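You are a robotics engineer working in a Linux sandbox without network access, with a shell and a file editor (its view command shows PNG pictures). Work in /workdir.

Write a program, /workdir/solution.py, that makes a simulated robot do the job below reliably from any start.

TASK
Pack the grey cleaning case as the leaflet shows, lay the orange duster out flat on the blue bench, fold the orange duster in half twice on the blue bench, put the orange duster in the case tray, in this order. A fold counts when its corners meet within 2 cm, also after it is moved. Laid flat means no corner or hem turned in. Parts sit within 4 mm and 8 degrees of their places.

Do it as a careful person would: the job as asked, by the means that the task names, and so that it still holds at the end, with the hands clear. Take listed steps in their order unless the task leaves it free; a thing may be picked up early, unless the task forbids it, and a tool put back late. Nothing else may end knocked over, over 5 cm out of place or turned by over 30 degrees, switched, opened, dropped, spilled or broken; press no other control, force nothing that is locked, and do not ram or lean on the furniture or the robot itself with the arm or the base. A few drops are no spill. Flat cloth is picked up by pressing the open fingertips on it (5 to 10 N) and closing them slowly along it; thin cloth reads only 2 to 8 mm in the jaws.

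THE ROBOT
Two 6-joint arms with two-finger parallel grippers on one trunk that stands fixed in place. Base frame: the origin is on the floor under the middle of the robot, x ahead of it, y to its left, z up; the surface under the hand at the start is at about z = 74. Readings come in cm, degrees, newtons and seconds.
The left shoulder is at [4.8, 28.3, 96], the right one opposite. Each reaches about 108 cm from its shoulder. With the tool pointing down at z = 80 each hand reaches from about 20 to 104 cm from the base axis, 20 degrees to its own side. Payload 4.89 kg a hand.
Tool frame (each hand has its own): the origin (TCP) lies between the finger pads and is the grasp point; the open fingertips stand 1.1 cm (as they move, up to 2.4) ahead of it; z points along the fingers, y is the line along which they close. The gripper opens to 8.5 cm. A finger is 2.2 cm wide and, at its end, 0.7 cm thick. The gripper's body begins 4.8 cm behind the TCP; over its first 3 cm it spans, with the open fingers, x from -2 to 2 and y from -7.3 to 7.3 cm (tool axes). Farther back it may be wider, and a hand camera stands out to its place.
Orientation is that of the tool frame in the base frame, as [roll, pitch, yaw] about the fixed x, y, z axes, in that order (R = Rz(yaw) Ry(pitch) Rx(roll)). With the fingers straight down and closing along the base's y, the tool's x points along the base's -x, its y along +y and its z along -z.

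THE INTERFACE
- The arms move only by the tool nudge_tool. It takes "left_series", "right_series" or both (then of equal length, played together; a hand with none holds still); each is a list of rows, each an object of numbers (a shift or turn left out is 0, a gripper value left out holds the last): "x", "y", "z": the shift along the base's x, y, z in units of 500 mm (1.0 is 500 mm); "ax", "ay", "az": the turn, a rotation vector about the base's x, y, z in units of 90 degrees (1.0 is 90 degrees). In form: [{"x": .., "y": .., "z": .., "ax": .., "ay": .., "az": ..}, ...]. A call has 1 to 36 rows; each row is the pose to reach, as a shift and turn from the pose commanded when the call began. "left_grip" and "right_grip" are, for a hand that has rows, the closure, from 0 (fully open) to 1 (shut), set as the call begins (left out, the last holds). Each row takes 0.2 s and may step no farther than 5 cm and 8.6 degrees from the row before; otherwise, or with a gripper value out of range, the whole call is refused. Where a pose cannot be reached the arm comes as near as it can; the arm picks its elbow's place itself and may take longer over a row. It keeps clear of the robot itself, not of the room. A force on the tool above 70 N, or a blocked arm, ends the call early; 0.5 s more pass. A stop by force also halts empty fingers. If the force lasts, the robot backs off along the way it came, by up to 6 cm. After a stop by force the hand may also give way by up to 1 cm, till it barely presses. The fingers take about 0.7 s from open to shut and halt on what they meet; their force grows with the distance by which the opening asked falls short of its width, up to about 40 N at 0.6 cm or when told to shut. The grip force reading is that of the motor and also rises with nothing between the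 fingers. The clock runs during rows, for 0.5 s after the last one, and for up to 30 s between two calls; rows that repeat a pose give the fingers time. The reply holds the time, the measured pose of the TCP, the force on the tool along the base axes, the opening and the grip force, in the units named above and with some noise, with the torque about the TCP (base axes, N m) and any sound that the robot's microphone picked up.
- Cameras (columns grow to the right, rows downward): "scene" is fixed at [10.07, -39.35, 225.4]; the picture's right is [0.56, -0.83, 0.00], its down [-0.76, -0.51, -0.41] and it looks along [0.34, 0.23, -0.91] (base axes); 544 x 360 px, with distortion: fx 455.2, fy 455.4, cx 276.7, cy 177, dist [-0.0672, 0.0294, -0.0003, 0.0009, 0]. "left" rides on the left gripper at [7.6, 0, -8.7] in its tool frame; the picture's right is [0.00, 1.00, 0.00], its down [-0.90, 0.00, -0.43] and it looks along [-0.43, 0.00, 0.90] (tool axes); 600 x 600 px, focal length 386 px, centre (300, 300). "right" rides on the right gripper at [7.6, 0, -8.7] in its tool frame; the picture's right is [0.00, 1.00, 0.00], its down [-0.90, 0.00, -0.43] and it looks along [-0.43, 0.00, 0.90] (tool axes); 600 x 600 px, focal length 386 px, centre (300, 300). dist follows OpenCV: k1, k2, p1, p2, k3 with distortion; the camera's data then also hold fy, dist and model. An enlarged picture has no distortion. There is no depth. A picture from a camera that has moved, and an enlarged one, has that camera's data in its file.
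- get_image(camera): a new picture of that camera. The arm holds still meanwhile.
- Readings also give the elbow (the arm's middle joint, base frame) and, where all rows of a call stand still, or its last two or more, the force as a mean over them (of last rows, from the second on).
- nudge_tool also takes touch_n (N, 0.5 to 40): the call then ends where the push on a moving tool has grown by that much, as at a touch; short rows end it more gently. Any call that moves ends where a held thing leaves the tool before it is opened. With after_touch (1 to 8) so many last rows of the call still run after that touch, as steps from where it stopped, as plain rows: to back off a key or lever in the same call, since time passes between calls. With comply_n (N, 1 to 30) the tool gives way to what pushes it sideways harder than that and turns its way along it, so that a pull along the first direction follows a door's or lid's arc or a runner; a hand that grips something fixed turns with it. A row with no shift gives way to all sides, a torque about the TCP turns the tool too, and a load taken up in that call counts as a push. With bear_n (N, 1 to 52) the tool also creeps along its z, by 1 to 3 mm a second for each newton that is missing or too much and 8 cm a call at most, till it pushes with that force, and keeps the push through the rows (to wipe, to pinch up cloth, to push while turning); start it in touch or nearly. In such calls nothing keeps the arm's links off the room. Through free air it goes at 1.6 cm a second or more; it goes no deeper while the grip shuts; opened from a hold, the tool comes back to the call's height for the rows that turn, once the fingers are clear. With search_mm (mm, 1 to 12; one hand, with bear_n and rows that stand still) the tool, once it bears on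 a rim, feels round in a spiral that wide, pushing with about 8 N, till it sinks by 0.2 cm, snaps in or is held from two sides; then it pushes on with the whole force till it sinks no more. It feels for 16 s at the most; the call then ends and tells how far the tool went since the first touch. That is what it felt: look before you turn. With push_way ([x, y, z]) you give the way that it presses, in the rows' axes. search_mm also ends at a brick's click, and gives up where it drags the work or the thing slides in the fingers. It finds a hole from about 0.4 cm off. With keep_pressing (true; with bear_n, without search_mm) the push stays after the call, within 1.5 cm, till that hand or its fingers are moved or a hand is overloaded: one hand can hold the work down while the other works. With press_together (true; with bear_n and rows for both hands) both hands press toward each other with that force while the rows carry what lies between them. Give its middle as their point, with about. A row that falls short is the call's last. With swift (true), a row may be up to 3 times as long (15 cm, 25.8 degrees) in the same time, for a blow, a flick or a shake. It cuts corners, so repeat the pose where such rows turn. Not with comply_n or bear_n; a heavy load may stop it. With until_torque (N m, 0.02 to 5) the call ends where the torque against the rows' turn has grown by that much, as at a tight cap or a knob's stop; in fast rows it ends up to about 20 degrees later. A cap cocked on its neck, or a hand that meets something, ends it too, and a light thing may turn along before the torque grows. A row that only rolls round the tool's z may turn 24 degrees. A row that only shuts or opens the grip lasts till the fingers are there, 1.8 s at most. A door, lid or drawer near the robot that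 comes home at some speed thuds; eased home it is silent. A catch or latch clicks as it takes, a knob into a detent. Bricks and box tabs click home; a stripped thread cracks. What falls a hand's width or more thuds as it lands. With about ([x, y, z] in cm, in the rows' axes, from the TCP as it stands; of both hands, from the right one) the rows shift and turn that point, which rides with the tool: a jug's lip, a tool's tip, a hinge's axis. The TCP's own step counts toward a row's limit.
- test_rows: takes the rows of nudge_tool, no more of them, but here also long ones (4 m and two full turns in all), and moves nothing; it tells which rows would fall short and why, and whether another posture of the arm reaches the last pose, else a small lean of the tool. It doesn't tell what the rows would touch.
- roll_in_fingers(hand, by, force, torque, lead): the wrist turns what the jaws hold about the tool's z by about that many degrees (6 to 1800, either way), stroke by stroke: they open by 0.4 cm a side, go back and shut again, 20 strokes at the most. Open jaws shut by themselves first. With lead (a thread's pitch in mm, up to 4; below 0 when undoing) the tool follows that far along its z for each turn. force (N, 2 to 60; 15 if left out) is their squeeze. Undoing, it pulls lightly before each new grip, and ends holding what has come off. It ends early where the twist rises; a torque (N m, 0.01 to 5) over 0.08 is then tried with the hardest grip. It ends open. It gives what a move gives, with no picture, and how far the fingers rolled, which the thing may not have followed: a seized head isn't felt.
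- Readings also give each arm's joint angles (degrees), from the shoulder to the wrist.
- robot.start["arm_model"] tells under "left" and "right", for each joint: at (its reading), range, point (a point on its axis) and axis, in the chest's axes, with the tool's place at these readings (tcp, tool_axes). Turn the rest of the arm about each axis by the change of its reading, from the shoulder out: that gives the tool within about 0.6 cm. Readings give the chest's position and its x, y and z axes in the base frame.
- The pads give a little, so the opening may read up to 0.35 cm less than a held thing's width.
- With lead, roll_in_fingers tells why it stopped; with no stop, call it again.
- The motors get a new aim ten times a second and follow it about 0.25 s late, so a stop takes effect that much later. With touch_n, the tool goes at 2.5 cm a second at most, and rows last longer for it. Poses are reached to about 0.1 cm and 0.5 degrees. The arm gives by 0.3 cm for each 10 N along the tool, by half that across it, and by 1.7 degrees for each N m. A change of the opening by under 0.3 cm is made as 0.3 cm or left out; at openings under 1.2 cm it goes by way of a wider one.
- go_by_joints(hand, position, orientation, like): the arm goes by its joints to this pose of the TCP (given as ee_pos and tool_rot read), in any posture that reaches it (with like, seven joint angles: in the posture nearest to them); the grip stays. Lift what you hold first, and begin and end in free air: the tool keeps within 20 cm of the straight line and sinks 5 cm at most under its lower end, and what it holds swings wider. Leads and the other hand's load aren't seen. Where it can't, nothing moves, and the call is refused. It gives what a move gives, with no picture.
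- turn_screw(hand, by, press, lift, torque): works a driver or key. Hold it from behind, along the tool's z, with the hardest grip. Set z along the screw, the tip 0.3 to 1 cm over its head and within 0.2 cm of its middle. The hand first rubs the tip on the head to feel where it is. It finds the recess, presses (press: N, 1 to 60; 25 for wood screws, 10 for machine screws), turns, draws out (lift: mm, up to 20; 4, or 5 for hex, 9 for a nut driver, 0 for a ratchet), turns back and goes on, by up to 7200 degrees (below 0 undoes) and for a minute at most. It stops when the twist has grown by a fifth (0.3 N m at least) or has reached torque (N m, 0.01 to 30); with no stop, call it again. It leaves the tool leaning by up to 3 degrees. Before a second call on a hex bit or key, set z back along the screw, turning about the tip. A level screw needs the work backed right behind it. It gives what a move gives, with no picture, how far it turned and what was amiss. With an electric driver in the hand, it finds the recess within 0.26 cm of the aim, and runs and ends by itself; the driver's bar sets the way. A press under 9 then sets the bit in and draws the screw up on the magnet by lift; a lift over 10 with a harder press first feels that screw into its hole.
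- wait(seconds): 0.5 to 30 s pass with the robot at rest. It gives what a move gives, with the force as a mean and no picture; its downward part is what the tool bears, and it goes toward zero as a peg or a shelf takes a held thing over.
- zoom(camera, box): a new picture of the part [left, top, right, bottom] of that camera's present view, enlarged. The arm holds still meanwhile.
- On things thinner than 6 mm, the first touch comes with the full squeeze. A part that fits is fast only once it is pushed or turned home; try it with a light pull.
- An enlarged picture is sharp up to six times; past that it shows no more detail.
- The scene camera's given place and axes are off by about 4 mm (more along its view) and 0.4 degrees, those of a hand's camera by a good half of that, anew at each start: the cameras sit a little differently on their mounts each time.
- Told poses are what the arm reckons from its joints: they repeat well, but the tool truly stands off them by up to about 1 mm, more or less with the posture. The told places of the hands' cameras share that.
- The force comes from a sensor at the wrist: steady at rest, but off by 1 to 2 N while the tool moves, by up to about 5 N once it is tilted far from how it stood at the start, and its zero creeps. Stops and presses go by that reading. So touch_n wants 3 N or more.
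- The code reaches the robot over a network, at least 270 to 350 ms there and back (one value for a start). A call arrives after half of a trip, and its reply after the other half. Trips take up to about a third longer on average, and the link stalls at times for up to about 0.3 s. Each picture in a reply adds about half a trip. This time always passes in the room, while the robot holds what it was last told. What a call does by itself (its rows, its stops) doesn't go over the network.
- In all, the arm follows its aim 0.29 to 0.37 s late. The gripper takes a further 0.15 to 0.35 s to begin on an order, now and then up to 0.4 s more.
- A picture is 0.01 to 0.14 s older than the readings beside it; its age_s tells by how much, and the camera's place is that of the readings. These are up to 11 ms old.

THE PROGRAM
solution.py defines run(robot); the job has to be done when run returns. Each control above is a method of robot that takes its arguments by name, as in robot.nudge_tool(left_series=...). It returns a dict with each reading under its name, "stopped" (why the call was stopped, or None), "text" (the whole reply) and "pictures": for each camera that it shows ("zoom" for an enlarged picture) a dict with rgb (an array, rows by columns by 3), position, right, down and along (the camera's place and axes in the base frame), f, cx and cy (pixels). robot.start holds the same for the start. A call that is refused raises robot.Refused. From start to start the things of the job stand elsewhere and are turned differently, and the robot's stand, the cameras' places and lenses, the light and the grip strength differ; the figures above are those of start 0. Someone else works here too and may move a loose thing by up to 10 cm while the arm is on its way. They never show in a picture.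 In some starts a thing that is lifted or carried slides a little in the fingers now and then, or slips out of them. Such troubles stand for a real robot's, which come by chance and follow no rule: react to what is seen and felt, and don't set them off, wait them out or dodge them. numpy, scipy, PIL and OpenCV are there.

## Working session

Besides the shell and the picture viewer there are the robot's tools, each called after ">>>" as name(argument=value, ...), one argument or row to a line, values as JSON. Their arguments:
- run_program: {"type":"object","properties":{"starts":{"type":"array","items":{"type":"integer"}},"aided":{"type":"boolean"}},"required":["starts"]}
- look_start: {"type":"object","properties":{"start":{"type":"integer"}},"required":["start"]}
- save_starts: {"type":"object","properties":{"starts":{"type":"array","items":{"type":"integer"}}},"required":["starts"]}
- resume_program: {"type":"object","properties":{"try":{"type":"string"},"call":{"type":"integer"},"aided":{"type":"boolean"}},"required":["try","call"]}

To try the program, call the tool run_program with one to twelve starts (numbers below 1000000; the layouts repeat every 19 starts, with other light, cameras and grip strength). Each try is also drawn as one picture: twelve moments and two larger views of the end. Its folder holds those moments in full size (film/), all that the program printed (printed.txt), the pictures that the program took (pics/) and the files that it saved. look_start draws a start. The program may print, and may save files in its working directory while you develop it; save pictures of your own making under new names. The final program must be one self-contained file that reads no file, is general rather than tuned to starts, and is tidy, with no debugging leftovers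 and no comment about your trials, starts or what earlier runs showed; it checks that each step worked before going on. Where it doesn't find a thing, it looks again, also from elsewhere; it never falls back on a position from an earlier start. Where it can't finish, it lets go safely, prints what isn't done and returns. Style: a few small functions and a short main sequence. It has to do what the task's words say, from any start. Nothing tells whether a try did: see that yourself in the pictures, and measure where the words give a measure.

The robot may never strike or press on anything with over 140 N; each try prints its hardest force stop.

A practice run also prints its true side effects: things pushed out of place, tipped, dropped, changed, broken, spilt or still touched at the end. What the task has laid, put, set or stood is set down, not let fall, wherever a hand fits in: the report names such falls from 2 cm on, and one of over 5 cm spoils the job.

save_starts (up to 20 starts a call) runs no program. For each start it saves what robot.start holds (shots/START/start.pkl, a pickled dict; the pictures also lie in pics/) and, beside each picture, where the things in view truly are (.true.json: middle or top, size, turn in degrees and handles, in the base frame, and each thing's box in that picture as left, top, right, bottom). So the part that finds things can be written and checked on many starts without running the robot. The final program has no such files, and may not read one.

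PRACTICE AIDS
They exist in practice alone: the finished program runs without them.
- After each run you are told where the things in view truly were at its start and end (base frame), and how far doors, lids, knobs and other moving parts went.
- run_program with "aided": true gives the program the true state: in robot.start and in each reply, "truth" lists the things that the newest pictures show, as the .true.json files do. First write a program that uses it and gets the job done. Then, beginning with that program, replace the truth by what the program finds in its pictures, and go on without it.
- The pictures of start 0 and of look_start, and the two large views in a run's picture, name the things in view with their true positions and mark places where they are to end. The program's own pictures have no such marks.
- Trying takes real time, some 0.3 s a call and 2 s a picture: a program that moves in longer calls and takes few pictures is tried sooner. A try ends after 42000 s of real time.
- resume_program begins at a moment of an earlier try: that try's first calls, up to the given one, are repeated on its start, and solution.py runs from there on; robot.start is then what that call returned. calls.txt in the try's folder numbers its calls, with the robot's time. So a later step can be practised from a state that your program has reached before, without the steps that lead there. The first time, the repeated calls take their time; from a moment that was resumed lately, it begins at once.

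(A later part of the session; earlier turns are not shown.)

```bash
cd /workdir/dev; cat p0_core.py
```

```text
"""Pack the cleaning case, lay the duster flat, fold it twice and put it in the case's tray.

Lengths are in cm and angles in degrees, in the robot's base frame. A tool pose is a pair
(position, Rotation).
"""
from collections import namedtuple
from copy import deepcopy
from itertools import permutations, product

import cv2
import numpy as np
from scipy.ndimage import distance_transform_edt, gaussian_filter1d, map_coordinates, maximum_filter
from scipy.optimize import least_squares
from scipy.spatial.transform import Rotation

BENCH_Z = 74.0
UP = np.array([0.0, 0.0, 1.0])
HANDS = ("left", "right")
SIDE = {"left": 1, "right": -1}
OTHER = {"left": "right", "right": "left"}
OPEN = 8.5
ROW_TIME = 0.2


class Failed(Exception):
    """A step did not work and cannot be put right."""


# ---------------------------------------------------------------- geometry

def turn(axis, degrees):
    return Rotation.from_euler(axis, degrees, degrees=True)


DOWN = turn("y", 180)


def tool(yaw=0.0, tilt=0.0, roll=0.0):
    """Fingers down, closing across `yaw`; `tilt` points them along yaw, `roll` to its left."""
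    return turn("z", yaw) * turn("y", -tilt) * turn("x", roll) * DOWN


def tool_angles(hand, rotation):
    """The yaw, tilt and roll of a tool rotation, the yaw within the range of this hand's wrist."""
    yaw, pitch, roll = (rotation * DOWN.inv()).as_euler("ZYX", degrees=True)
    return np.array([wrap(yaw + 25 * SIDE[hand]) - 25 * SIDE[hand], -pitch, roll])


def at(point, z):
    return np.array([point[0], point[1], z], float)


def heading(degrees):
    return np.array([np.cos(np.radians(degrees)), np.sin(np.radians(degrees)), 0.0])


def bearing(vector):
    return float(np.degrees(np.arctan2(vector[1], vector[0])))


def wrap(degrees, period=360):
    return (degrees + period / 2) % period - period / 2


def norm(vectors):
    return np.linalg.norm(vectors, axis=-1)


def unit(vector):
    return vector / max(norm(vector), 1e-9)


def swing(start, end):
    """The shortest rotation that takes one direction to another."""
    return Rotation.align_vectors([end], [start])[0]


def ring(count):
    angles = np.arange(count) * 2 * np.pi / count
    return np.stack([np.cos(angles), np.sin(angles), 0 * angles], axis=1)


def tip_length(gap):
    """How far the fingertips stand ahead of the TCP at this opening."""
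    return float(np.interp(gap, [0, 2, 4, 6, OPEN], [2.4, 2.4, 2.25, 1.9, 1.1]))


def climb(score, start, steps, halvings):
    """Pattern search for the maximum of `score`; returns the value and the place."""
    place, steps = np.array(start, float), np.array(steps, float)
    best = score(place)
    for _ in range(halvings):
        for _ in range(12):
            trials = [place + sign * move for move in np.diag(steps) if move.any() for sign in (1, -1)]
            values = [score(trial) for trial in trials]
            if max(values) <= best:
                break
            best, place = max(values), trials[int(np.argmax(values))]
        steps /= 2
    return best, place


def reaches(hand, position, rotation):
    """Whether the pose lies well inside the arm's reach and its wrist's range."""
    finger, side = rotation.apply(UP), SIDE[hand]
    wrist = position - 24.2 * finger - [6.0, 42.0 * side, 96.0]
    distance = norm(wrist[:2])
    if distance < 24:
        return False
    shoulder = bearing(wrist) + side * np.degrees(np.arcsin(12.7 / distance))
    across = heading(shoulder + 90)
    forearm_end = wrist - 10 * unit(np.cross(finger, across))
    stretch = np.hypot(forearm_end @ heading(shoulder), forearm_end[2])
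    twist = tool_angles(hand, rotation)[0] - shoulder
    return 16 < stretch < 79.5 and abs(twist) < 168 and abs(finger @ across) < 0.94


# ---------------------------------------------------------------- pictures

UNSEEN, BENCH, RED, GREEN, YELLOW, WHITE, BLUE, DARK, BROWN, ORANGE, GREY = range(11)


def log_colours(rgb):
    """Warmth (red over blue), greenness and lightness of each pixel, as logarithms."""
    red, green, blue = np.log(cv2.GaussianBlur(rgb.astype(np.float32), (0, 0), 0.9) + 4).transpose(2, 0, 1)
    return red - blue, green - (red + blue) / 2, (red + green + blue) / 3


def bench_tint(rgb):
    """Warmth and greenness of the blue bench as this camera shows it."""
    warm, green, light = log_colours(rgb)
    blue = (warm < -0.15) & (abs(green) < 0.1) & (light > np.median(light))
    return np.median(warm[blue]), np.median(green[blue])


class View:
    """A hand camera's picture, placed in the base frame and sorted into colours."""

    def __init__(self, picture, tint, mount, hand_hulls):
        self.picture = picture
        self.focal, self.centre = picture["f"], np.array([picture["cx"], picture["cy"]]) - 0.5
        self.grey = cv2.GaussianBlur(picture["rgb"].astype(np.float32).mean(axis=2), (0, 0), 0.8)
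        self.remount(mount)
        warm, green, light = log_colours(picture["rgb"])
        self.warm, self.green = warm - tint[0], green - tint[1]
        self.colours = self.sort_colours(light)
        for hull in hand_hulls:
            self.fill(self.colours, hull, UNSEEN)

    def remount(self, mount):
        """Correct the told camera by a shift and a turn in its own axes."""
        told = np.array([self.picture[name] for name in ("right", "down", "along")])
        self.position = self.picture["position"] + mount[:3] @ told
        self.axes = Rotation.from_rotvec(mount[3:], degrees=True).as_matrix() @ told

    def sort_colours(self, light):
        warm, green = self.warm, self.green
        like_bench = (abs(warm) < 0.16) & (abs(green) < 0.06)
        lit = like_bench & (light > 4.2)
        light -= np.median(light[lit]) if lit.mean() > 0.02 else 5.0
        rules = [
            (like_bench & (light > -0.85), BENCH),
            ((green > 0.09) & (warm < 0.35), GREEN),
            ((green < -0.09) & (warm < 0.05) & (light > -1.2), BLUE),
            ((green < -0.22) & (warm > 0.25), RED),
            ((warm > 0.85) & (green > -0.11) & (warm / 2 - green > 0.48), ORANGE),
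            ((warm > 0.55) & (green > 0.0), YELLOW),
            ((warm > 0.5) & (green < -0.07) & (light < -0.3), BROWN),
            (light > -0.25, WHITE),
        ]
        return np.select(*zip(*rules), DARK).astype(np.uint8)

    def pixels(self, points):
        local = (np.asarray(points, float) - self.position) @ self.axes.T
        return self.centre + self.focal * local[..., :2] / np.maximum(local[..., 2:], 0.5)

    def rays(self, pixels):
        flat = (np.asarray(pixels, float) - self.centre) / self.focal
        return np.concatenate([flat, np.ones_like(flat[..., :1])], axis=-1) @ self.axes

    def on_level(self, pixels, z):
        """Where the pixels' rays meet the level plane at height z."""
        rays = self.rays(pixels)
        return self.position + rays * (z - self.position[2]) / np.minimum(rays[..., 2:], -1e-3)

    def ground(self, z):
        """Where each pixel's ray meets the level plane at height z."""
        return self.on_level(np.moveaxis(np.indices(self.colours.shape)[::-1], 0, -1), z)

    def sample(self, image, points, order=0):
        """The image's values at these points of the room; 0 outside the picture."""
        pixels = self.pixels(points)
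        return map_coordinates(image, [pixels[..., 1], pixels[..., 0]], order=order)

    def fill(self, image, points, value, origin=(0, 0)):
        """Paint the outline of a convex body into an image."""
        corners = np.clip((self.pixels(points) - origin) * 16, -1e5, 1e5)
        cv2.fillConvexPoly(image, cv2.convexHull(np.round(corners).astype(np.int32)), int(value), shift=4)


# ---------------------------------------------------------------- arms

class Rig:
    """Both arms and their cameras."""

    def __init__(self, robot):
        self.robot, self.state = robot, robot.start
        self.tint = {hand: bench_tint(robot.start["pictures"][hand]["rgb"]) for hand in HANDS}
        self.mount = {hand: np.zeros(6) for hand in HANDS}
        self.held = {}

    def position(self, hand):
        return np.array(self.state[f"{hand}_ee_pos"])

    def rotation(self, hand):
        return Rotation.from_euler("xyz", self.state[f"{hand}_tool_rot"], degrees=True)

    def pose(self, hand):
        return self.position(hand), self.rotation(hand)

    def gap(self, hand):
        return self.state[f"{hand}_finger_gap"]

    def play(self, paths, gaps=None, **options):
        """Run through one pose a row for each hand; returns why it was stopped, if it was."""
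        options.update({f"{hand}_grip": float(np.clip(1 - gap / OPEN, 0, 1)) for hand, gap in (gaps or {}).items()})
        for first in range(0, max(map(len, paths.values())), 36):
            for hand, path in paths.items():
                position, rotation = self.pose(hand)
                rows = [[*(p - position) / 50, *(r * rotation.inv()).as_rotvec(degrees=True) / 90]
                        for p, r in path[first:first + 36]]
                options[f"{hand}_series"] = [dict(zip(("x", "y", "z", "ax", "ay", "az"), map(float, row)))
                                             for row in rows]
            try:
                self.state = self.robot.nudge_tool(**options)
            except self.robot.Refused as refusal:
                return str(refusal)
            if self.state["stopped"]:
                return self.state["stopped"]
        missed = max(norm(self.position(hand) - path[-1][0]) for hand, path in paths.items())
        return "out of reach" if missed > 2 and "out of reach" in self.state["text"] else None

    def move(self, routes, speed=22.0, settle=0, **options):
        """Take each hand through its list of poses, in step, starting and ending gently."""
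        keys = {hand: np.array([[*p, *tool_angles(hand, r)] for p, r in [self.pose(hand), *route]])
                for hand, route in routes.items()}
        legs = np.diff(list(keys.values()), axis=1)
        rows = np.maximum(norm(legs[..., :3]) / speed, norm(legs[..., 3:]) / 36).max(axis=0) / ROW_TIME
        times = []
        for leg, count in enumerate(rows):
            ease_in = [0.4] if leg == 0 and count > 1 else []
            ease_out = [0.6, 0.25] if leg == len(rows) - 1 and count > 1 else []
            steps = np.array(ease_in + [1.0] * max(int(np.ceil(count - sum(ease_in + ease_out))), 1) + ease_out)
            times += list(leg + np.cumsum(steps) / steps.sum())
        times += [len(rows)] * settle
        paths = {}
        for hand, key in keys.items():
            values = np.stack([np.interp(times, range(len(key)), column) for column in key.T], axis=1)
            paths[hand] = [(value[:3], tool(*value[3:])) for value in values]
        return self.play(paths, **options)

    def go(self, hand, *poses, gap=None, **options):
        return self.move({hand: poses}, gaps=None if gap is None else {hand: gap}, **options)

    def shift(self, hand, offset, **options):
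        return self.go(hand, (self.position(hand) + offset, self.rotation(hand)), **options)

    def grip(self, gaps, rows=1, **options):
        return self.play({hand: [self.pose(hand)] * rows for hand in gaps}, gaps, **options)

    def hulls(self, hand):
        """Convex bodies that cover the gripper, to mask it in pictures."""
        position, rotation = self.pose(hand)
        half, tip = self.gap(hand) / 2, tip_length(self.gap(hand))
        bodies = [product((-2.5, 2.5), (-4.2, 4.2), (-7.8, -4.6))]
        for side in (1, -1):
            bodies.append(product((-1.3, 1.3), (side * (half - 0.2), side * (half + 1.1)), (tip + 0.2, tip - 4)))
            bodies.append([*product((-2.1, 2.1), (side * (half - 0.2), side * (half + 3.2)), (tip - 3.7,)),
                           *product((-2.1, 2.1), (side * 0.5, side * 7.5), (-6.5,))])
        return [position + rotation.apply(list(body)) for body in bodies]

    def look(self, hand, box=None):
        if box is None:
            picture = self.robot.get_image(camera=hand)["pictures"][hand]
        else:
            picture = self.robot.zoom(camera=hand, box=box)["pictures"]["zoom"]
        return View(picture, self.tint[hand], self.mount[hand], self.hulls(hand))

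    def look_at(self, hand, points, margin=25):
        """An enlarged picture that holds these points."""
        position, rotation = self.pose(hand)
        local = rotation.inv().apply(np.reshape(points, (-1, 3)) - position) - [7.6, 0, -8.7]
        local = local @ np.array([[0, 1, 0], [-0.902, 0, -0.431], [-0.431, 0, 0.902]]).T
        pixels = 300 + self.robot.start["pictures"][hand]["f"] * local[:, :2] / local[:, 2:]
        half = float(np.clip(np.ptp(pixels, axis=0).max() / 2 + margin, 60, 300))
        middle = np.clip((pixels.min(axis=0) + pixels.max(axis=0)) / 2, half, 600 - half)
        return self.look(hand, [int(value) for value in (*(middle - half), *(middle + half))])
```

```bash
cd /workdir/dev; cat p3_cloth.py
```

```text
# ---------------------------------------------------------------- seeing the duster

DUSTER_SIDE = 29.1
# outline: points 0.25 cm apart; frame: the smallest rectangle around it; corners: its points nearest the frame's. All anticlockwise.
Duster = namedtuple("Duster", "outline centre area frame corners")
# A corner of the outline, the direction into the cloth from it, and its angle.
Tip = namedtuple("Tip", "point inward angle index")
# Where the duster is worked on: the middle of the clear bench that both hands reach, and the bench's edge before it.
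Site = namedtuple("Site", "case middle edge")


def trace(view, z):
    """The duster as it shows on the level z, and whether all of it is in view; None if it does not show."""
    vivid = (view.colours == ORANGE) & (view.warm + 3 * view.green > 1.05)
    mask = largest(cv2.morphologyEx(vivid.astype(np.uint8), cv2.MORPH_OPEN, np.ones((3, 3))))
    if mask.sum() < 1500:
        return None, False
    contour = max(cv2.findContours(mask.astype(np.uint8), cv2.RETR_EXTERNAL, cv2.CHAIN_APPROX_NONE)[0], key=len)
    points = gaussian_filter1d(view.on_level(contour[:, 0], z), 1.0, axis=0, mode="wrap")
    area = cv2.contourArea(points[:, :2].astype(np.float32), oriented=True)
    points = points[::int(np.sign(area))]
    along = np.cumsum(norm(points - np.roll(points, 1, axis=0)))
    outline = np.stack([np.interp(np.arange(0, along[-1], 0.25), along, column) for column in points.T], axis=1)
    middle_xy, size, yaw = cv2.minAreaRect(outline[:, :2].astype(np.float32))
    frame = at(middle_xy, z) + turn("z", yaw).apply(np.array([[1, 1, 0], [-1, 1, 0], [-1, -1, 0], [1, -1, 0]]) * at(size, 0) / 2)
    corners = np.array([outline[np.argmax(outline @ heading(yaw + 45 + 90 * k))] for k in range(4)])
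    hidden = np.pad(view.colours == UNSEEN, 1, constant_values=True).astype(np.uint8)
    whole = not (cv2.dilate(hidden, np.ones((7, 7)))[1:-1, 1:-1] & mask).any()
    return Duster(outline, at(middle_xy, z), abs(area), frame, corners), whole


def look_down(rig, case, spot, height):
    """A picture of the bench around the spot, taken by the right hand if it reaches."""
    poses = {hand: (at(spot + [-0.11 * height, 0.1 * height * SIDE[hand], 0], BENCH_Z + height), tool()) for hand in HANDS}
    hand = "right" if reaches("right", *poses["right"]) else "left"
    rig.move({hand: [poses[hand]], OTHER[hand]: [parked(OTHER[hand], case)]}, gaps=dict.fromkeys(HANDS, OPEN), settle=1)
    return rig.look(hand)


def find_site(rig, case):
    """Measure the bench's front edge beside the case."""
    withdraw(rig)
    y = max(case[1] + 47, 10)
    plan = Plan((10, y - 25), (80, y + 15), 0.1)
    for back in (3, 13):
        colours = plan.colours([look_down(rig, case, at([case[0] - back, y - 8], BENCH_Z), 47)], BENCH_Z)[0]
        first = int(np.median(np.argmax(plan.opened(colours == BENCH, 1.5), axis=0)))
        if first > 10 and np.mean(colours[first - 10] != UNSEEN) > 0.5:
            edge = at([plan.cells[first, 0, 0], y], BENCH_Z)
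            log("edge", edge)
            return Site(case, edge + [18.5, 0, 0], edge)
    raise Failed("the bench's edge is not in sight")


def see_duster(rig, case, spot, height=47, level=BENCH_Z):
    """Look for the duster at the spot, then all over the bench."""
    withdraw(rig)
    for spot in [spot] + [at(case[:2] + offset, BENCH_Z) for offset in ((0, 45), (10, 70), (-3, 5), (20, 40))]:
        for _ in range(3):
            duster, whole = trace(look_down(rig, case, spot, height), level + 0.2)
            if duster is None or whole:
                break
            spot, height = duster.centre, 47
        if duster and duster.outline[:, 0].max() > case[0] - 16:
            log("duster", round(duster.area), "sides", np.round(sides(duster), 1), np.round(norm(duster.corners[:2] - duster.corners[2:]), 1), brief_truth())
            return duster
    raise Failed("the duster is not in sight on the bench")


def sides(duster):
    return norm(np.roll(duster.corners, -1, axis=0) - duster.corners)


def tips(duster):
    """The outline's corners."""
    ahead, behind = (np.roll(duster.outline, shift, axis=0) - duster.outline for shift in (-14, 14))
    angles = np.degrees(np.arctan2(np.cross(ahead, behind)[:, 2], np.sum(ahead * behind, axis=1))) % 360
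    sharpest = (angles == -maximum_filter(-angles, 21, mode="wrap")) & (angles < 140)
    return [Tip(duster.outline[i], unit(ahead[i] + behind[i]), angles[i], i) for i in np.flatnonzero(sharpest)]


def frame_sides(duster):
    return norm(duster.frame - np.roll(duster.frame, 1, axis=0))


def lacks(duster):
    """How far the outline stays from each of the frame's corners."""
    return np.array([norm(duster.outline - corner).min() for corner in duster.frame])


def share(duster):
    """How much of the duster's area shows."""
    return duster.area / DUSTER_SIDE ** 2


def lies_flat(duster, lack):
    """Whether the outline is the whole square, but for this much at a corner."""
    return frame_sides(duster).min() > DUSTER_SIDE - 0.9 and share(duster) > 0.93 and lacks(duster).max() < lack


# ---------------------------------------------------------------- handling the duster

PINCH_GAP = 4.0
PINCH_FORCE = 8.0
SLIDING_FORCE = 5.0
# How far from the cloth's edge it is pinched.
FLAP = 4.0
DICE = np.random.default_rng(1)


def tips_at(hand, point, rotation, gap=0.0):
    """The tool pose that has the fingertips at the point, leaning outward if that is needed to reach it."""
    axis = unit(np.cross(point - [6, 42 * SIDE[hand], 0], UP))
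    for lean in range(0, 41, 5):
        leaning = Rotation.from_rotvec(lean * axis, degrees=True) * rotation
        position = point - leaning.apply([0, 0, tip_length(gap)])
        if reaches(hand, position, leaning):
            return position, leaning
    return point - rotation.apply([0, 0, tip_length(gap)]), rotation


def closing_along(direction, prefer):
    """The yaw, nearest the preferred one, at which the fingers close along this direction."""
    return prefer + wrap(bearing(direction) - 90 - prefer, 180)


def fingertips(rig, hand):
    return rig.position(hand) + rig.rotation(hand).apply([0, 0, tip_length(rig.gap(hand))])


def holds_cloth(rig, hand):
    return 0.04 < rig.gap(hand) < 3


def press(rig, hands, force):
    """Bear down with the fingertips, from just above the cloth, until each hand feels most of this force."""
    free = {hand: min(rig.state[f"{hand}_force"][2], 2) for hand in hands}
    for _ in range(6):
        rig.play({hand: [rig.pose(hand)] * 4 for hand in hands}, bear_n=force)
        if all(rig.state[f"{hand}_force"][2] - free[hand] > force - 2.8 for hand in hands):
            return


def clamp(rig, hands):
    """Fingers that have halted on soft cloth without squeezing it are shut once more."""
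    weak = [hand for hand in hands if rig.state[f"{hand}_gripper_force"] < 15]
    if weak:
        rig.grip({hand: rig.gap(hand) + 0.35 for hand in weak})
        rig.grip(dict.fromkeys(weak, 0))
    return weak


def reach_down(rig, case, grips, gap):
    """Bring each hand's fingertips to just above its (spot, rotation); returns their poses there."""
    centre = np.mean([spot for spot, _ in grips.values()], axis=0)
    routes = {hand: [tips_at(hand, spot + 16 * UP + 5 * unit(spot - centre), rotation, gap),
                     *(tips_at(hand, spot + height * UP, rotation, gap) for height in (8, 1))]
              for hand, (spot, rotation) in grips.items()}
    if rig.move({hand: routes.get(hand, [parked(hand, case)] * 3) for hand in HANDS}, gaps=dict.fromkeys(grips, gap), settle=1):
        raise Failed("the hands do not get to the duster")
    return {hand: route[-1] for hand, route in routes.items()}


def pinch(rig, case, grips, gap=PINCH_GAP, layers=1):
    """Press each hand's open fingertips on the cloth at its (spot, rotation) and close them on a ridge of it."""
    above = reach_down(rig, case, grips, gap)
    empty = list(grips)
    for wider in (1, 1.5, None):
        press(rig, empty, PINCH_FORCE)
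        rig.grip(dict.fromkeys(empty, 0), rows=3, bear_n=PINCH_FORCE)
        weak = clamp(rig, empty)
        log("pinched", {h: (np.round(grips[h][0][:2], 1).tolist(), rig.gap(h), rig.state[h + "_gripper_force"], h in weak) for h in empty})
        empty = [hand for hand in empty if rig.gap(hand) < 0.135 * layers]
        if not empty:
            return
        if wider:
            rig.move({hand: [above[hand]] for hand in empty}, gaps=dict.fromkeys(empty, gap + wider), settle=4)
    raise Failed("the fingers did not pick up the duster")


def carry_cloth(rig, routes, **options):
    """Take the fingertips through these (point, rotation), and check that they still hold the cloth."""
    stopped = rig.move({hand: [tips_at(hand, *step) for step in route] for hand, route in routes.items()}, **options)
    if not all(holds_cloth(rig, hand) for hand in routes) or stopped and "touch_n" not in options:
        raise Failed("the duster slipped out of the fingers")


def tilted(rotation, toward, degrees):
    """The tool's rotation with its fingers swung toward this level direction."""
    return Rotation.from_rotvec(degrees * np.cross(toward, UP), degrees=True) * rotation


class Hem:
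    """An edge of the duster that both hands have just pinched; `line` is the bearing from the right hand to the left."""

    def __init__(self, rig):
        left, right = (fingertips(rig, hand) for hand in HANDS)
        self.rig, self.middle, self.width, self.line = rig, (left + right) / 2, norm(left - right), bearing(left - right)
        self.line = 90 + wrap(self.line - 90)
        self.rotations = {hand: turn("z", -self.line) * rig.rotation(hand) for hand in HANDS}

    def carry(self, points, lines=None, tilts=0, **options):
        """Take the edge's middle through these points; `tilts` point the fingers toward the robot."""
        steps = list(zip(points, *(np.broadcast_to(values, len(points)) for values in (self.line if lines is None else lines, tilts))))
        carry_cloth(self.rig, {hand: [(point + SIDE[hand] * self.width / 2 * heading(line),
                                       tilted(turn("z", line) * rotation, heading(line + 90), tilt)) for point, line, tilt in steps]
                               for hand, rotation in self.rotations.items()}, **options)
        self.middle, self.line = steps[-1][:2]

    def lift(self, top):
        """Lift the edge to this point, turning it square to the robot on the way."""
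        shares = np.linspace(0.2, 1, 5)
        self.carry(self.middle + np.outer(shares, top - self.middle) + np.outer(1 - shares, 6 * UP),
                   np.linspace(self.line, 90, len(shares)))

    def draw_taut(self):
        """Part the hands until the edge pulls at them, and leave it a little slack from then on."""
        self.width = DUSTER_SIDE - 1
        self.carry([self.middle], touch_n=3)
        self.width = norm(fingertips(self.rig, "left") - fingertips(self.rig, "right")) - 0.4
        log("taut", round(self.width + 0.4, 1), [(self.rig.gap(h), self.rig.state[h + "_force"][1]) for h in HANDS], corner_span())


def let_go(rig, hands, gap=PINCH_GAP):
    rig.grip(dict.fromkeys(hands, gap), rows=2)
    rig.move({hand: [(rig.position(hand) + 10 * UP, rig.rotation(hand))] for hand in hands})


def put_cloth_down(rig, site):
    """After a failed step: bring what the hands still hold over the bench, lower it and let go."""
    holding = [hand for hand in HANDS if holds_cloth(rig, hand)]
    if any(rig.position(hand)[2] > BENCH_Z + 4 for hand in holding):
        start = np.mean([fingertips(rig, hand) for hand in holding], axis=0)
        route = (at(start, max(start[2], BENCH_Z + 18)), site.middle + [8, 0, 18], site.middle + [8, 0, 2])
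        rig.move({hand: [(rig.position(hand) + point - start, rig.rotation(hand)) for point in route] if hand in holding
                  else [(rig.position(hand) + [0, 8 * SIDE[hand], 20], rig.rotation(hand)), *[parked(hand, site.case)] * 2]
                  for hand in HANDS})
    rig.grip(dict.fromkeys(HANDS, PINCH_GAP), rows=2)
    withdraw(rig)


def lay_route(end, way, hang, drag):
    """Fingertip points that sweep a cloth hanging this far onto the bench and draw it along the way to the end."""
    steps = ((hang + drag + 3, hang + 2), (hang + drag - 2, hang - 3), (0, FLAP - 1.2), (0, 0.7))
    return [end - way * back + UP * height for back, height in steps]


def draw_out(rig, site, duster, whim):
    """Hang the duster from one of its tips and lay it out along the bench; `whim` varies the choice of the tip."""
    options = [(norm(tip.point - duster.centre) - 0.08 * max(tip.angle, 90) + 2 * SIDE[hand] * tip.inward[1]
                + whim * DICE.normal(), hand, tip)
               for tip, hand in product(tips(duster), HANDS) if reaches(hand, tip.point + 6 * UP, tool())
               and (hand == "right" or not over_case(site.case, tip.point))]
    if not options:
        raise Failed("the duster is out of reach")
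    _, hand, tip = max(options, key=lambda option: option[0])
    way, spot = heading(-90 * SIDE[hand]), tip.point + FLAP * tip.inward
    if over_case(site.case, spot):
        spot = in_case(site.case, [TRAY_MIDDLE - 2, 0, TRAY_FLOOR + 0.5])
    log("draw", whim, hand, np.round(tip.point, 1))
    change = wrap(bearing(way) - bearing(tip.inward), 180)
    yaw = closing_along(tip.inward, -change / 2)
    pinch(rig, site.case, {hand: (spot, tool(yaw))})
    route = lay_route(site.middle + 15 * way, way, 36, 10)
    route = [((spot + duster.centre) / 2 + 22 * UP, tool(yaw))] + [(point, tool(yaw + change)) for point in route]
    carry_cloth(rig, {hand: route})
    let_go(rig, [hand])


def hem_merit(duster, first, second, held):
    """How much the outline from one tip on to another looks like a whole hem, other than the one last `held`."""
    between = np.roll(duster.outline, -first.index, axis=0)[:(second.index - first.index) % len(duster.outline)]
    chord = second.point - first.point
    bulge = abs(np.cross(unit(chord), between - first.point)[:, 2]).mean()
    span, again = norm(chord) - DUSTER_SIDE, outward(first.point, second.point) @ held
    shortness, sameness = np.interp(share(duster), (0.7, 0.9), (0.5, 2)), np.interp(again, (-1, 0.5, 0.8), (-1.5, 0.7, 5))
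    return -max(-shortness * span, 3 * (span - 0.8)) - bulge - sameness - 0.08 * (abs(first.angle - 90) + abs(second.angle - 90))


def likeliest_hem(duster, held, whim):
    """The two tips, anticlockwise, that most look like the ends of a hem; or None."""
    options = [(hem_merit(duster, first, second, held) + whim * DICE.normal(), first.point, second.point)
               for first, second in permutations(tips(duster), 2) if norm(first.point - second.point) > 19]
    merit, *ends = max(options, key=lambda option: option[0], default=[-99])
    log("hem", round(merit, 1), whim, np.round(ends, 1).tolist())
    return ends if merit > -6 - 10 * share(duster) else None


def outward(first, second):
    """The direction out of the cloth from its edge between two points, taken anticlockwise."""
    return unit(np.cross(second - first, UP))


def facing_grips(left, right, inset, lean=0):
    """Pinches for both hands on the line between two points, closing across it; the cameras face out if they can."""
    grips = {}
    for hand, end, other in (("left", left, right), ("right", right, left)):
        spot, yaw = end + inset * unit(other - end), bearing(other - end)
        usable = reaches(hand, *tips_at(hand, spot, tool(yaw, lean)))
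        grips[hand] = spot, tool(yaw, lean) if usable else tool(yaw + 180, -lean)
    return grips


def spread(rig, site, duster, ends, way):
    """Hang the duster from a hem, draw it taut and lay it out this way.

    Laid toward the robot and past the bench's edge, the held flap falls open when it is let go.
    """
    past_edge = share(duster) > 0.7 and way[0] < 0
    left, right = (end - FLAP * outward(*ends) for end in ends[::-int(np.sign(way[0]))])
    pinch(rig, site.case, facing_grips(left, right, 2.3))
    hem = Hem(rig)
    hem.width = min(hem.width, DUSTER_SIDE - 6)
    end = -0.5 if past_edge else 30 if way[0] > 0 else 10
    route = lay_route(site.edge + [end, 0, 0], way, DUSTER_SIDE - 1 - FLAP, 8 if past_edge else 3)
    hem.lift(route[0])
    hem.draw_taut()
    hem.carry(route[1:], speed=18)
    let_go(rig, HANDS, 5)


def draw_in(rig, site, duster):
    """Press on the far corners and draw the duster back from the bench's edge."""
    corners = duster.corners[np.argsort(-duster.corners[:, 0])[:2]]
    spots = [corner + 4.5 * unit(duster.centre - corner) for corner in corners]
    if abs(spots[0][1] - spots[1][1]) > 14 and spots[1][0] > site.edge[0] + 3:
        spots = dict(zip(HANDS, sorted(spots, key=lambda spot: -spot[1])))
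    else:
        spots = {nearer_hand(spots[0]): spots[0]}
    rig.move({hand: [tips_at(hand, spots[hand] + height * UP, tool(-45 * SIDE[hand])) if hand in spots else parked(hand, site.case)
                     for height in (14, 1)] for hand in HANDS}, gaps=dict.fromkeys(spots, 0), settle=1)
    press(rig, spots, 5)
    distance = np.clip(site.edge[0] + DUSTER_SIDE + 4 - corners[1, 0], 4, 14)
    rig.move({hand: [(rig.position(hand) + [distance, 0, 0], rig.rotation(hand))] for hand in spots}, speed=8, bear_n=5)


def smooth(rig, corners, centre, gap):
    """Stroke a corner outward with each hand and press it flat; open fingers then arch it to take out its curl."""
    inward = {hand: unit(centre - corner) for hand, corner in zip(HANDS, corners)}
    for steps, speed in ((((4, 9), (6.4, 2)), 22), (((6.4, 0.95), (4, 0.65), (1, 0.65)), 6)):
        rig.move({hand: [tips_at(hand, at(corner + (inset + gap / 2) * way, BENCH_Z + height),
                                 tool(wrap(bearing(way) - 45, 90) - 45 * SIDE[hand]), gap) for inset, height in steps]
                  for (hand, way), corner in zip(inward.items(), corners)}, speed=speed, gaps=dict.fromkeys(HANDS, gap))
    press(rig, HANDS, 6)
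    if gap:
        rig.grip(dict.fromkeys(HANDS, gap / 2), rows=3, bear_n=6)
        rig.play({hand: [(rig.position(hand) - gap / 4 * way, rig.rotation(hand))] * 3 for hand, way in inward.items()},
                 dict.fromkeys(HANDS, gap), bear_n=6)
    rig.move({hand: [(rig.position(hand) + 8 * UP, rig.rotation(hand))] for hand in HANDS})


def corner_pairs(duster):
    """The near and the far pair of the frame's corners, each from left to right."""
    left, right = (half[np.argsort(half[:, 0])] for half in np.split(duster.frame[np.argsort(-duster.frame[:, 1])], 2))
    return np.stack([left, right], axis=1)


def lay_flat(rig, site, spot):
    """Spread the duster until it lies flat; returns it. Steps that gain nothing make the next choice more varied."""
    held, best, idle, draws, smoothed = np.zeros(3), 0, 0, 0, False
    for _ in range(70):
        duster, spot = see_duster(rig, site.case, spot), site.middle
        if share(duster) > 0.88: log("SQ", smoothed, round(share(duster), 3), frame_sides(duster)[:2].round(1), lacks(duster).round(1), duster.frame[:, :2].round(1).tolist(), corners_all())
        if smoothed and lies_flat(duster, 1.25):
            return duster
        smoothed = not smoothed and lies_flat(duster, 3.2)
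        try:
            if duster.outline[:, 0].min() < site.edge[0] + 0.3:
                smoothed = False
                draw_in(rig, site, duster)
            elif smoothed:
                log("smooth")
                for corners, gap in zip(corner_pairs(duster), (0, 3.2)):
                    smooth(rig, corners, duster.centre, gap)
            else:
                best, idle = (share(duster), 0) if share(duster) > best + 0.04 else (best, idle + 1)
                patience = np.interp(share(duster), (0.33, 0.34, 0.8), (-1, 2, 6))
                if idle <= patience and (ends := likeliest_hem(duster, held, 0.7 * idle)):
                    held, way = outward(*ends), heading(0 if outward(*ends)[0] > 0 else 180)
                    spread(rig, site, duster, ends, way)
                    held = way
                else:
                    held, best, draws = np.zeros(3), 0, draws + 1
                    draw_out(rig, site, duster, 3 * (draws > 2))
        except Failed as failure:
            log("FAILED:", failure)
            put_cloth_down(rig, site)
    raise Failed("the duster does not lie flat")
```

```bash
cd /workdir/dev; cat p4_fold.py; cat p5_main.py
```

```text
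# ---------------------------------------------------------------- folding

# The frames of the duster folded once and twice.
STRIP, SQUARE = (14.7, 29.9), (14.9, 15.1)
# How far the strip's end and the square's loose corners are slid out over the bench's edge, to be taken there.
END_OVERHANG, CORNER_OVERHANG = 2.15, 3.0


def is_folded(duster, size):
    """Whether the outline is a full rectangle of this size, as it is when the corners meet."""
    return abs(np.sort(frame_sides(duster)[:2]) - size).max() < 0.8 and lacks(duster).max() < 1.6


def side_middles(duster, toward):
    """The middles of the side that lies farthest this way and of the opposite one."""
    middles = (duster.corners + np.roll(duster.corners, -1, axis=0)) / 2
    return np.roll(middles, -np.argmax(middles @ toward), axis=0)[::2]


def fold_once(rig, site, duster):
    """Lift the duster by its middle line and lay its hanging halves back over the bench's edge."""
    pinch(rig, site.case, facing_grips(*side_middles(duster, heading(90)), 1.8))
    hem, edge, hang = Hem(rig), at([site.edge[0], site.case[1] + 40], BENCH_Z), (DUSTER_SIDE - PINCH_GAP) / 2
    hem.carry([at(hem.middle, BENCH_Z + 16)], speed=14)
    hem.draw_taut()
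    hem.carry([edge + [-4, 0, 16]], 90, speed=14, settle=4)
    log("out", corners_all())
    hem.carry([edge + [-4, 0, hang - 2.2]], speed=8, settle=2)
    log("hang", [rig.gap(h) for h in HANDS], corners_all())
    arc = [edge + (hang - 2.2) * turn("y", -angle).apply(heading(0)) for angle in (80, 55, 35, 18)]
    hem.carry(arc + [edge + [hang + 1.5, 0, 1]], tilts=[10, 22, 33, 40, 40], speed=10, settle=1)
    rig.grip(dict.fromkeys(HANDS, 2.5), rows=2)
    return see_duster(rig, site.case, edge + [9, 0, 0], 38)


def turn_strip(rig, site, duster):
    """Press on the duster and turn it lengthwise, with one end out over the bench's edge."""
    for _ in range(3):
        left, right = side_middles(duster, heading(45))
        aside = 4 * unit(np.cross(UP, left - right))
        reach_down(rig, site.case, facing_grips(left + aside, right - aside, 5.5), 2.5)
        press(rig, HANDS, SLIDING_FORCE)
        hem = Hem(rig)
        end = at([site.edge[0] + norm(left - right) / 2 - END_OVERHANG, max(site.case[1] + 36, 0)], hem.middle[2])
        lines = hem.line - bearing(left - right) * np.array([0, 0.25, 0.5, 0.75, 1, 1])
        hem.carry([end + [4.5, 0, 0]] * 5 + [end], lines, speed=8, bear_n=SLIDING_FORCE)
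        duster = see_duster(rig, site.case, end, 38)
        beyond = site.edge[0] - corner_pairs(duster)[0, :, 0]
        log("beyond", beyond.round(1))
        if abs(beyond - END_OVERHANG).max() < 1:
            return duster
    raise Failed("the duster's end is not over the bench's edge")


def take_overhang(rig, site, grips, inward, advance):
    """Take what overhangs the bench's edge by its faces, lifting it with the lower finger; returns the fingers' tilt.

    Each hand's grip is (a point of the overhang, the upright tool's rotation).
    """
    tilt = 15 + 0.55 * site.edge[0]
    closing = turn("z", bearing(inward)).apply(turn("y", -tilt).apply(heading(0)))

    def move(steps, gap, **options):
        routes = {hand: [parked(hand, site.case)] * len(steps) for hand in HANDS}
        for hand, (point, upright) in grips.items():
            rotation = tilted(upright, inward, tilt)
            rim = at(point, BENCH_Z) + (site.edge[0] - point[0]) * inward
            position = rim + gap / 2 * closing - rotation.apply([0, 0, tip_length(gap)])
            routes[hand] = [(position - back * inward + height * UP, rotation) for back, height in steps]
        if rig.move(routes, **options):
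            raise Failed("the hands do not get to the duster's edge")

    low = 1.1 - OPEN * closing[2]
    move([(1, 14), (4, 4), (3.6, 0), (2, low)], OPEN, settle=1)
    lift = [(0.6, low), (0.6, -2.2), (0.85, -0.6), (0.4, 0.4)] + [(-0.1, 0.8), (-0.7, 0.9)] * advance
    move(lift, OPEN, speed=4)
    for gap in np.linspace(OPEN, 0, 8)[1:]:
        move(lift[-1:], gap, gaps=dict.fromkeys(grips, gap))
    clamp(rig, grips)
    log("clamped", [(rig.gap(hand), rig.state[hand + "_gripper_force"]) for hand in grips], corners_all())
    return tilt


def fold_again(rig, site, duster):
    """Take the overhanging end near its corners and lay it on the other end."""
    near, far = corner_pairs(duster)
    span = np.mean(far - near, axis=0)
    inward = unit(span)
    across = np.cross(UP, inward)
    grips = {hand: (corner - inset * SIDE[hand] * across, tool(bearing(inward) - 90 * SIDE[hand], 13))
             for hand, corner, inset in zip(HANDS, near, (3.2, 1.5))}
    tilt = take_overhang(rig, site, grips, inward, False)
    hem = Hem(rig)
    start = at(hem.middle, BENCH_Z)
    end = start + span - 2 * ((start - near.mean(axis=0)) @ inward) * inward
    tilt = next((more for more in tilt + np.arange(40, 0, -5) if all(
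        reaches(hand, end + 6 * SIDE[hand] * across - rotation.apply([0, 0, tip_length(0)]), rotation)
        for hand in HANDS for rotation in [tilted(rig.rotation(hand), -inward, more)])), tilt)
    log("back", round(tilt), corners_all())
    arch = ((0.1, 4), (0.3, 9.5), (0.5, 12), (0.7, 9.5), (0.9, 4))
    hem.carry([start + part * (end - start) + height * UP for part, height in arch],
              tilts=tilt * np.array([0.1, 0.3, 0.5, 0.8, 1]), speed=12)
    log("above", corners_all())
    hem.carry([end + 0.9 * UP], tilts=tilt, speed=6, settle=1)
    log("down", np.round(end, 1), np.round(far, 1).tolist())
    rig.grip(dict.fromkeys(HANDS, 2.0), rows=2)
    return see_duster(rig, site.case, end - 6 * inward, 28)


def slide_to_edge(rig, site, duster):
    """Press on the folded duster and turn its loose corners out over the bench's edge."""
    for toward in (45, 180, 180):
        out = duster.frame[np.argmax(duster.frame @ heading(toward))] - duster.centre
        change = wrap(180 - bearing(out))
        yaw = closing_along(out, -change / 2)
        reach_down(rig, site.case, {"right": (duster.centre, tool(yaw))}, 7)
        press(rig, ["right"], SLIDING_FORCE)
        end = np.array([site.edge[0] + norm(out) - CORNER_OVERHANG, *rig.position("right")[1:]])
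        rig.go("right", *((end + [back, 0, 0], tool(yaw + change)) for back in (4, 0)), speed=8, bear_n=SLIDING_FORCE)
        duster = see_duster(rig, site.case, end, 30)
        log("beyond", round(site.edge[0] - duster.frame[:, 0].min(), 1))
        if abs(site.edge[0] - duster.frame[:, 0].min() - CORNER_OVERHANG) < 0.8:
            return duster
    raise Failed("the duster's corners are not over the bench's edge")


def stow(rig, site, duster):
    """Take the folded duster by its loose corners and lay it along the tray's diagonal."""
    case = locate_case(rig, [])
    log("case now", case, site.case.round(1))
    overhang = duster.outline[duster.outline[:, 0] < site.edge[0]].mean(axis=0)
    tilt = take_overhang(rig, site, {"right": (overhang, tool(90))}, heading(0), True)
    if rig.gap("right") + rig.state["right_gripper_force"] / 250 < 0.46:
        raise Failed("the fingers do not hold all four layers")
    start, way, upright = fingertips(rig, "right"), heading(case[2] + 135), tool(case[2] + 45)
    end = in_case(case, [TRAY_MIDDLE - 5.3, 6.5, TRAY_FLOOR])
    route = [(start + [4, 0, 10], tilted(tool(90), heading(0), tilt / 2)), (start + [11, 0, 23], tool(90)),
             *((end - back * way + height * UP, upright) for back, height in ((10, 23), (20, 23), (20, 18.5)))]
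    carry_cloth(rig, {"right": route}, speed=14, settle=2)
    log("hanging", rig.gap("right"), corners_all())
    descent = ((16.5, 15.5, 12), (11, 12, 21), (5.5, 6.5, 30), (2.5, 2, 30), (0, 1.2, 30))
    route = [(end - back * way + height * UP, tilted(upright, -way, lean)) for back, height, lean in descent]
    carry_cloth(rig, {"right": route}, speed=10, settle=1)
    rig.grip({"right": 2.0}, rows=2)
    duster = see_duster(rig, case, in_case(case, [TRAY_MIDDLE, 0, TRAY_FLOOR]), 28, TRAY_FLOOR)
    if not over_case(case, duster.outline, TRAY_SIZE, TRAY_MIDDLE).all():
        raise Failed("the duster does not lie within the tray")
    return duster


# ---------------------------------------------------------------- the job

def fold_and_stow(rig, site, duster):
    """Fold the flat duster twice and put it in the tray, checking its outline after each step."""
    for step, size in ((fold_once, STRIP), (turn_strip, STRIP), (fold_again, SQUARE), (slide_to_edge, SQUARE), (stow, SQUARE)):
        duster = step(rig, site, duster)
        if not is_folded(duster, size):
            raise Failed("the duster's corners do not meet")


def put_duster_away(rig, case):
    """Lay the duster flat, fold it and stow it; after a failed step, begin again by laying it flat."""
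    site, spot = find_site(rig, case), at(case[:2] + [11, 63], BENCH_Z)
    for _ in range(6):
        duster, spot = lay_flat(rig, site, spot), site.middle
        try:
            return fold_and_stow(rig, site, duster)
        except Failed as failure:
            log("FAILED:", failure)
            put_cloth_down(rig, site)
    raise Failed("the duster is not folded and stowed")


def run(robot):
    rig = Rig(robot)
    try:
        put_duster_away(rig, pack(rig))
        print("Done: the case is packed and the folded duster lies in its tray.")
    except Failed as failure:
        print(f"Not done: {failure}.")
    rig.grip({hand: min(rig.gap(hand) + 1.5, OPEN) for hand in HANDS}, rows=2)
    withdraw(rig)
```

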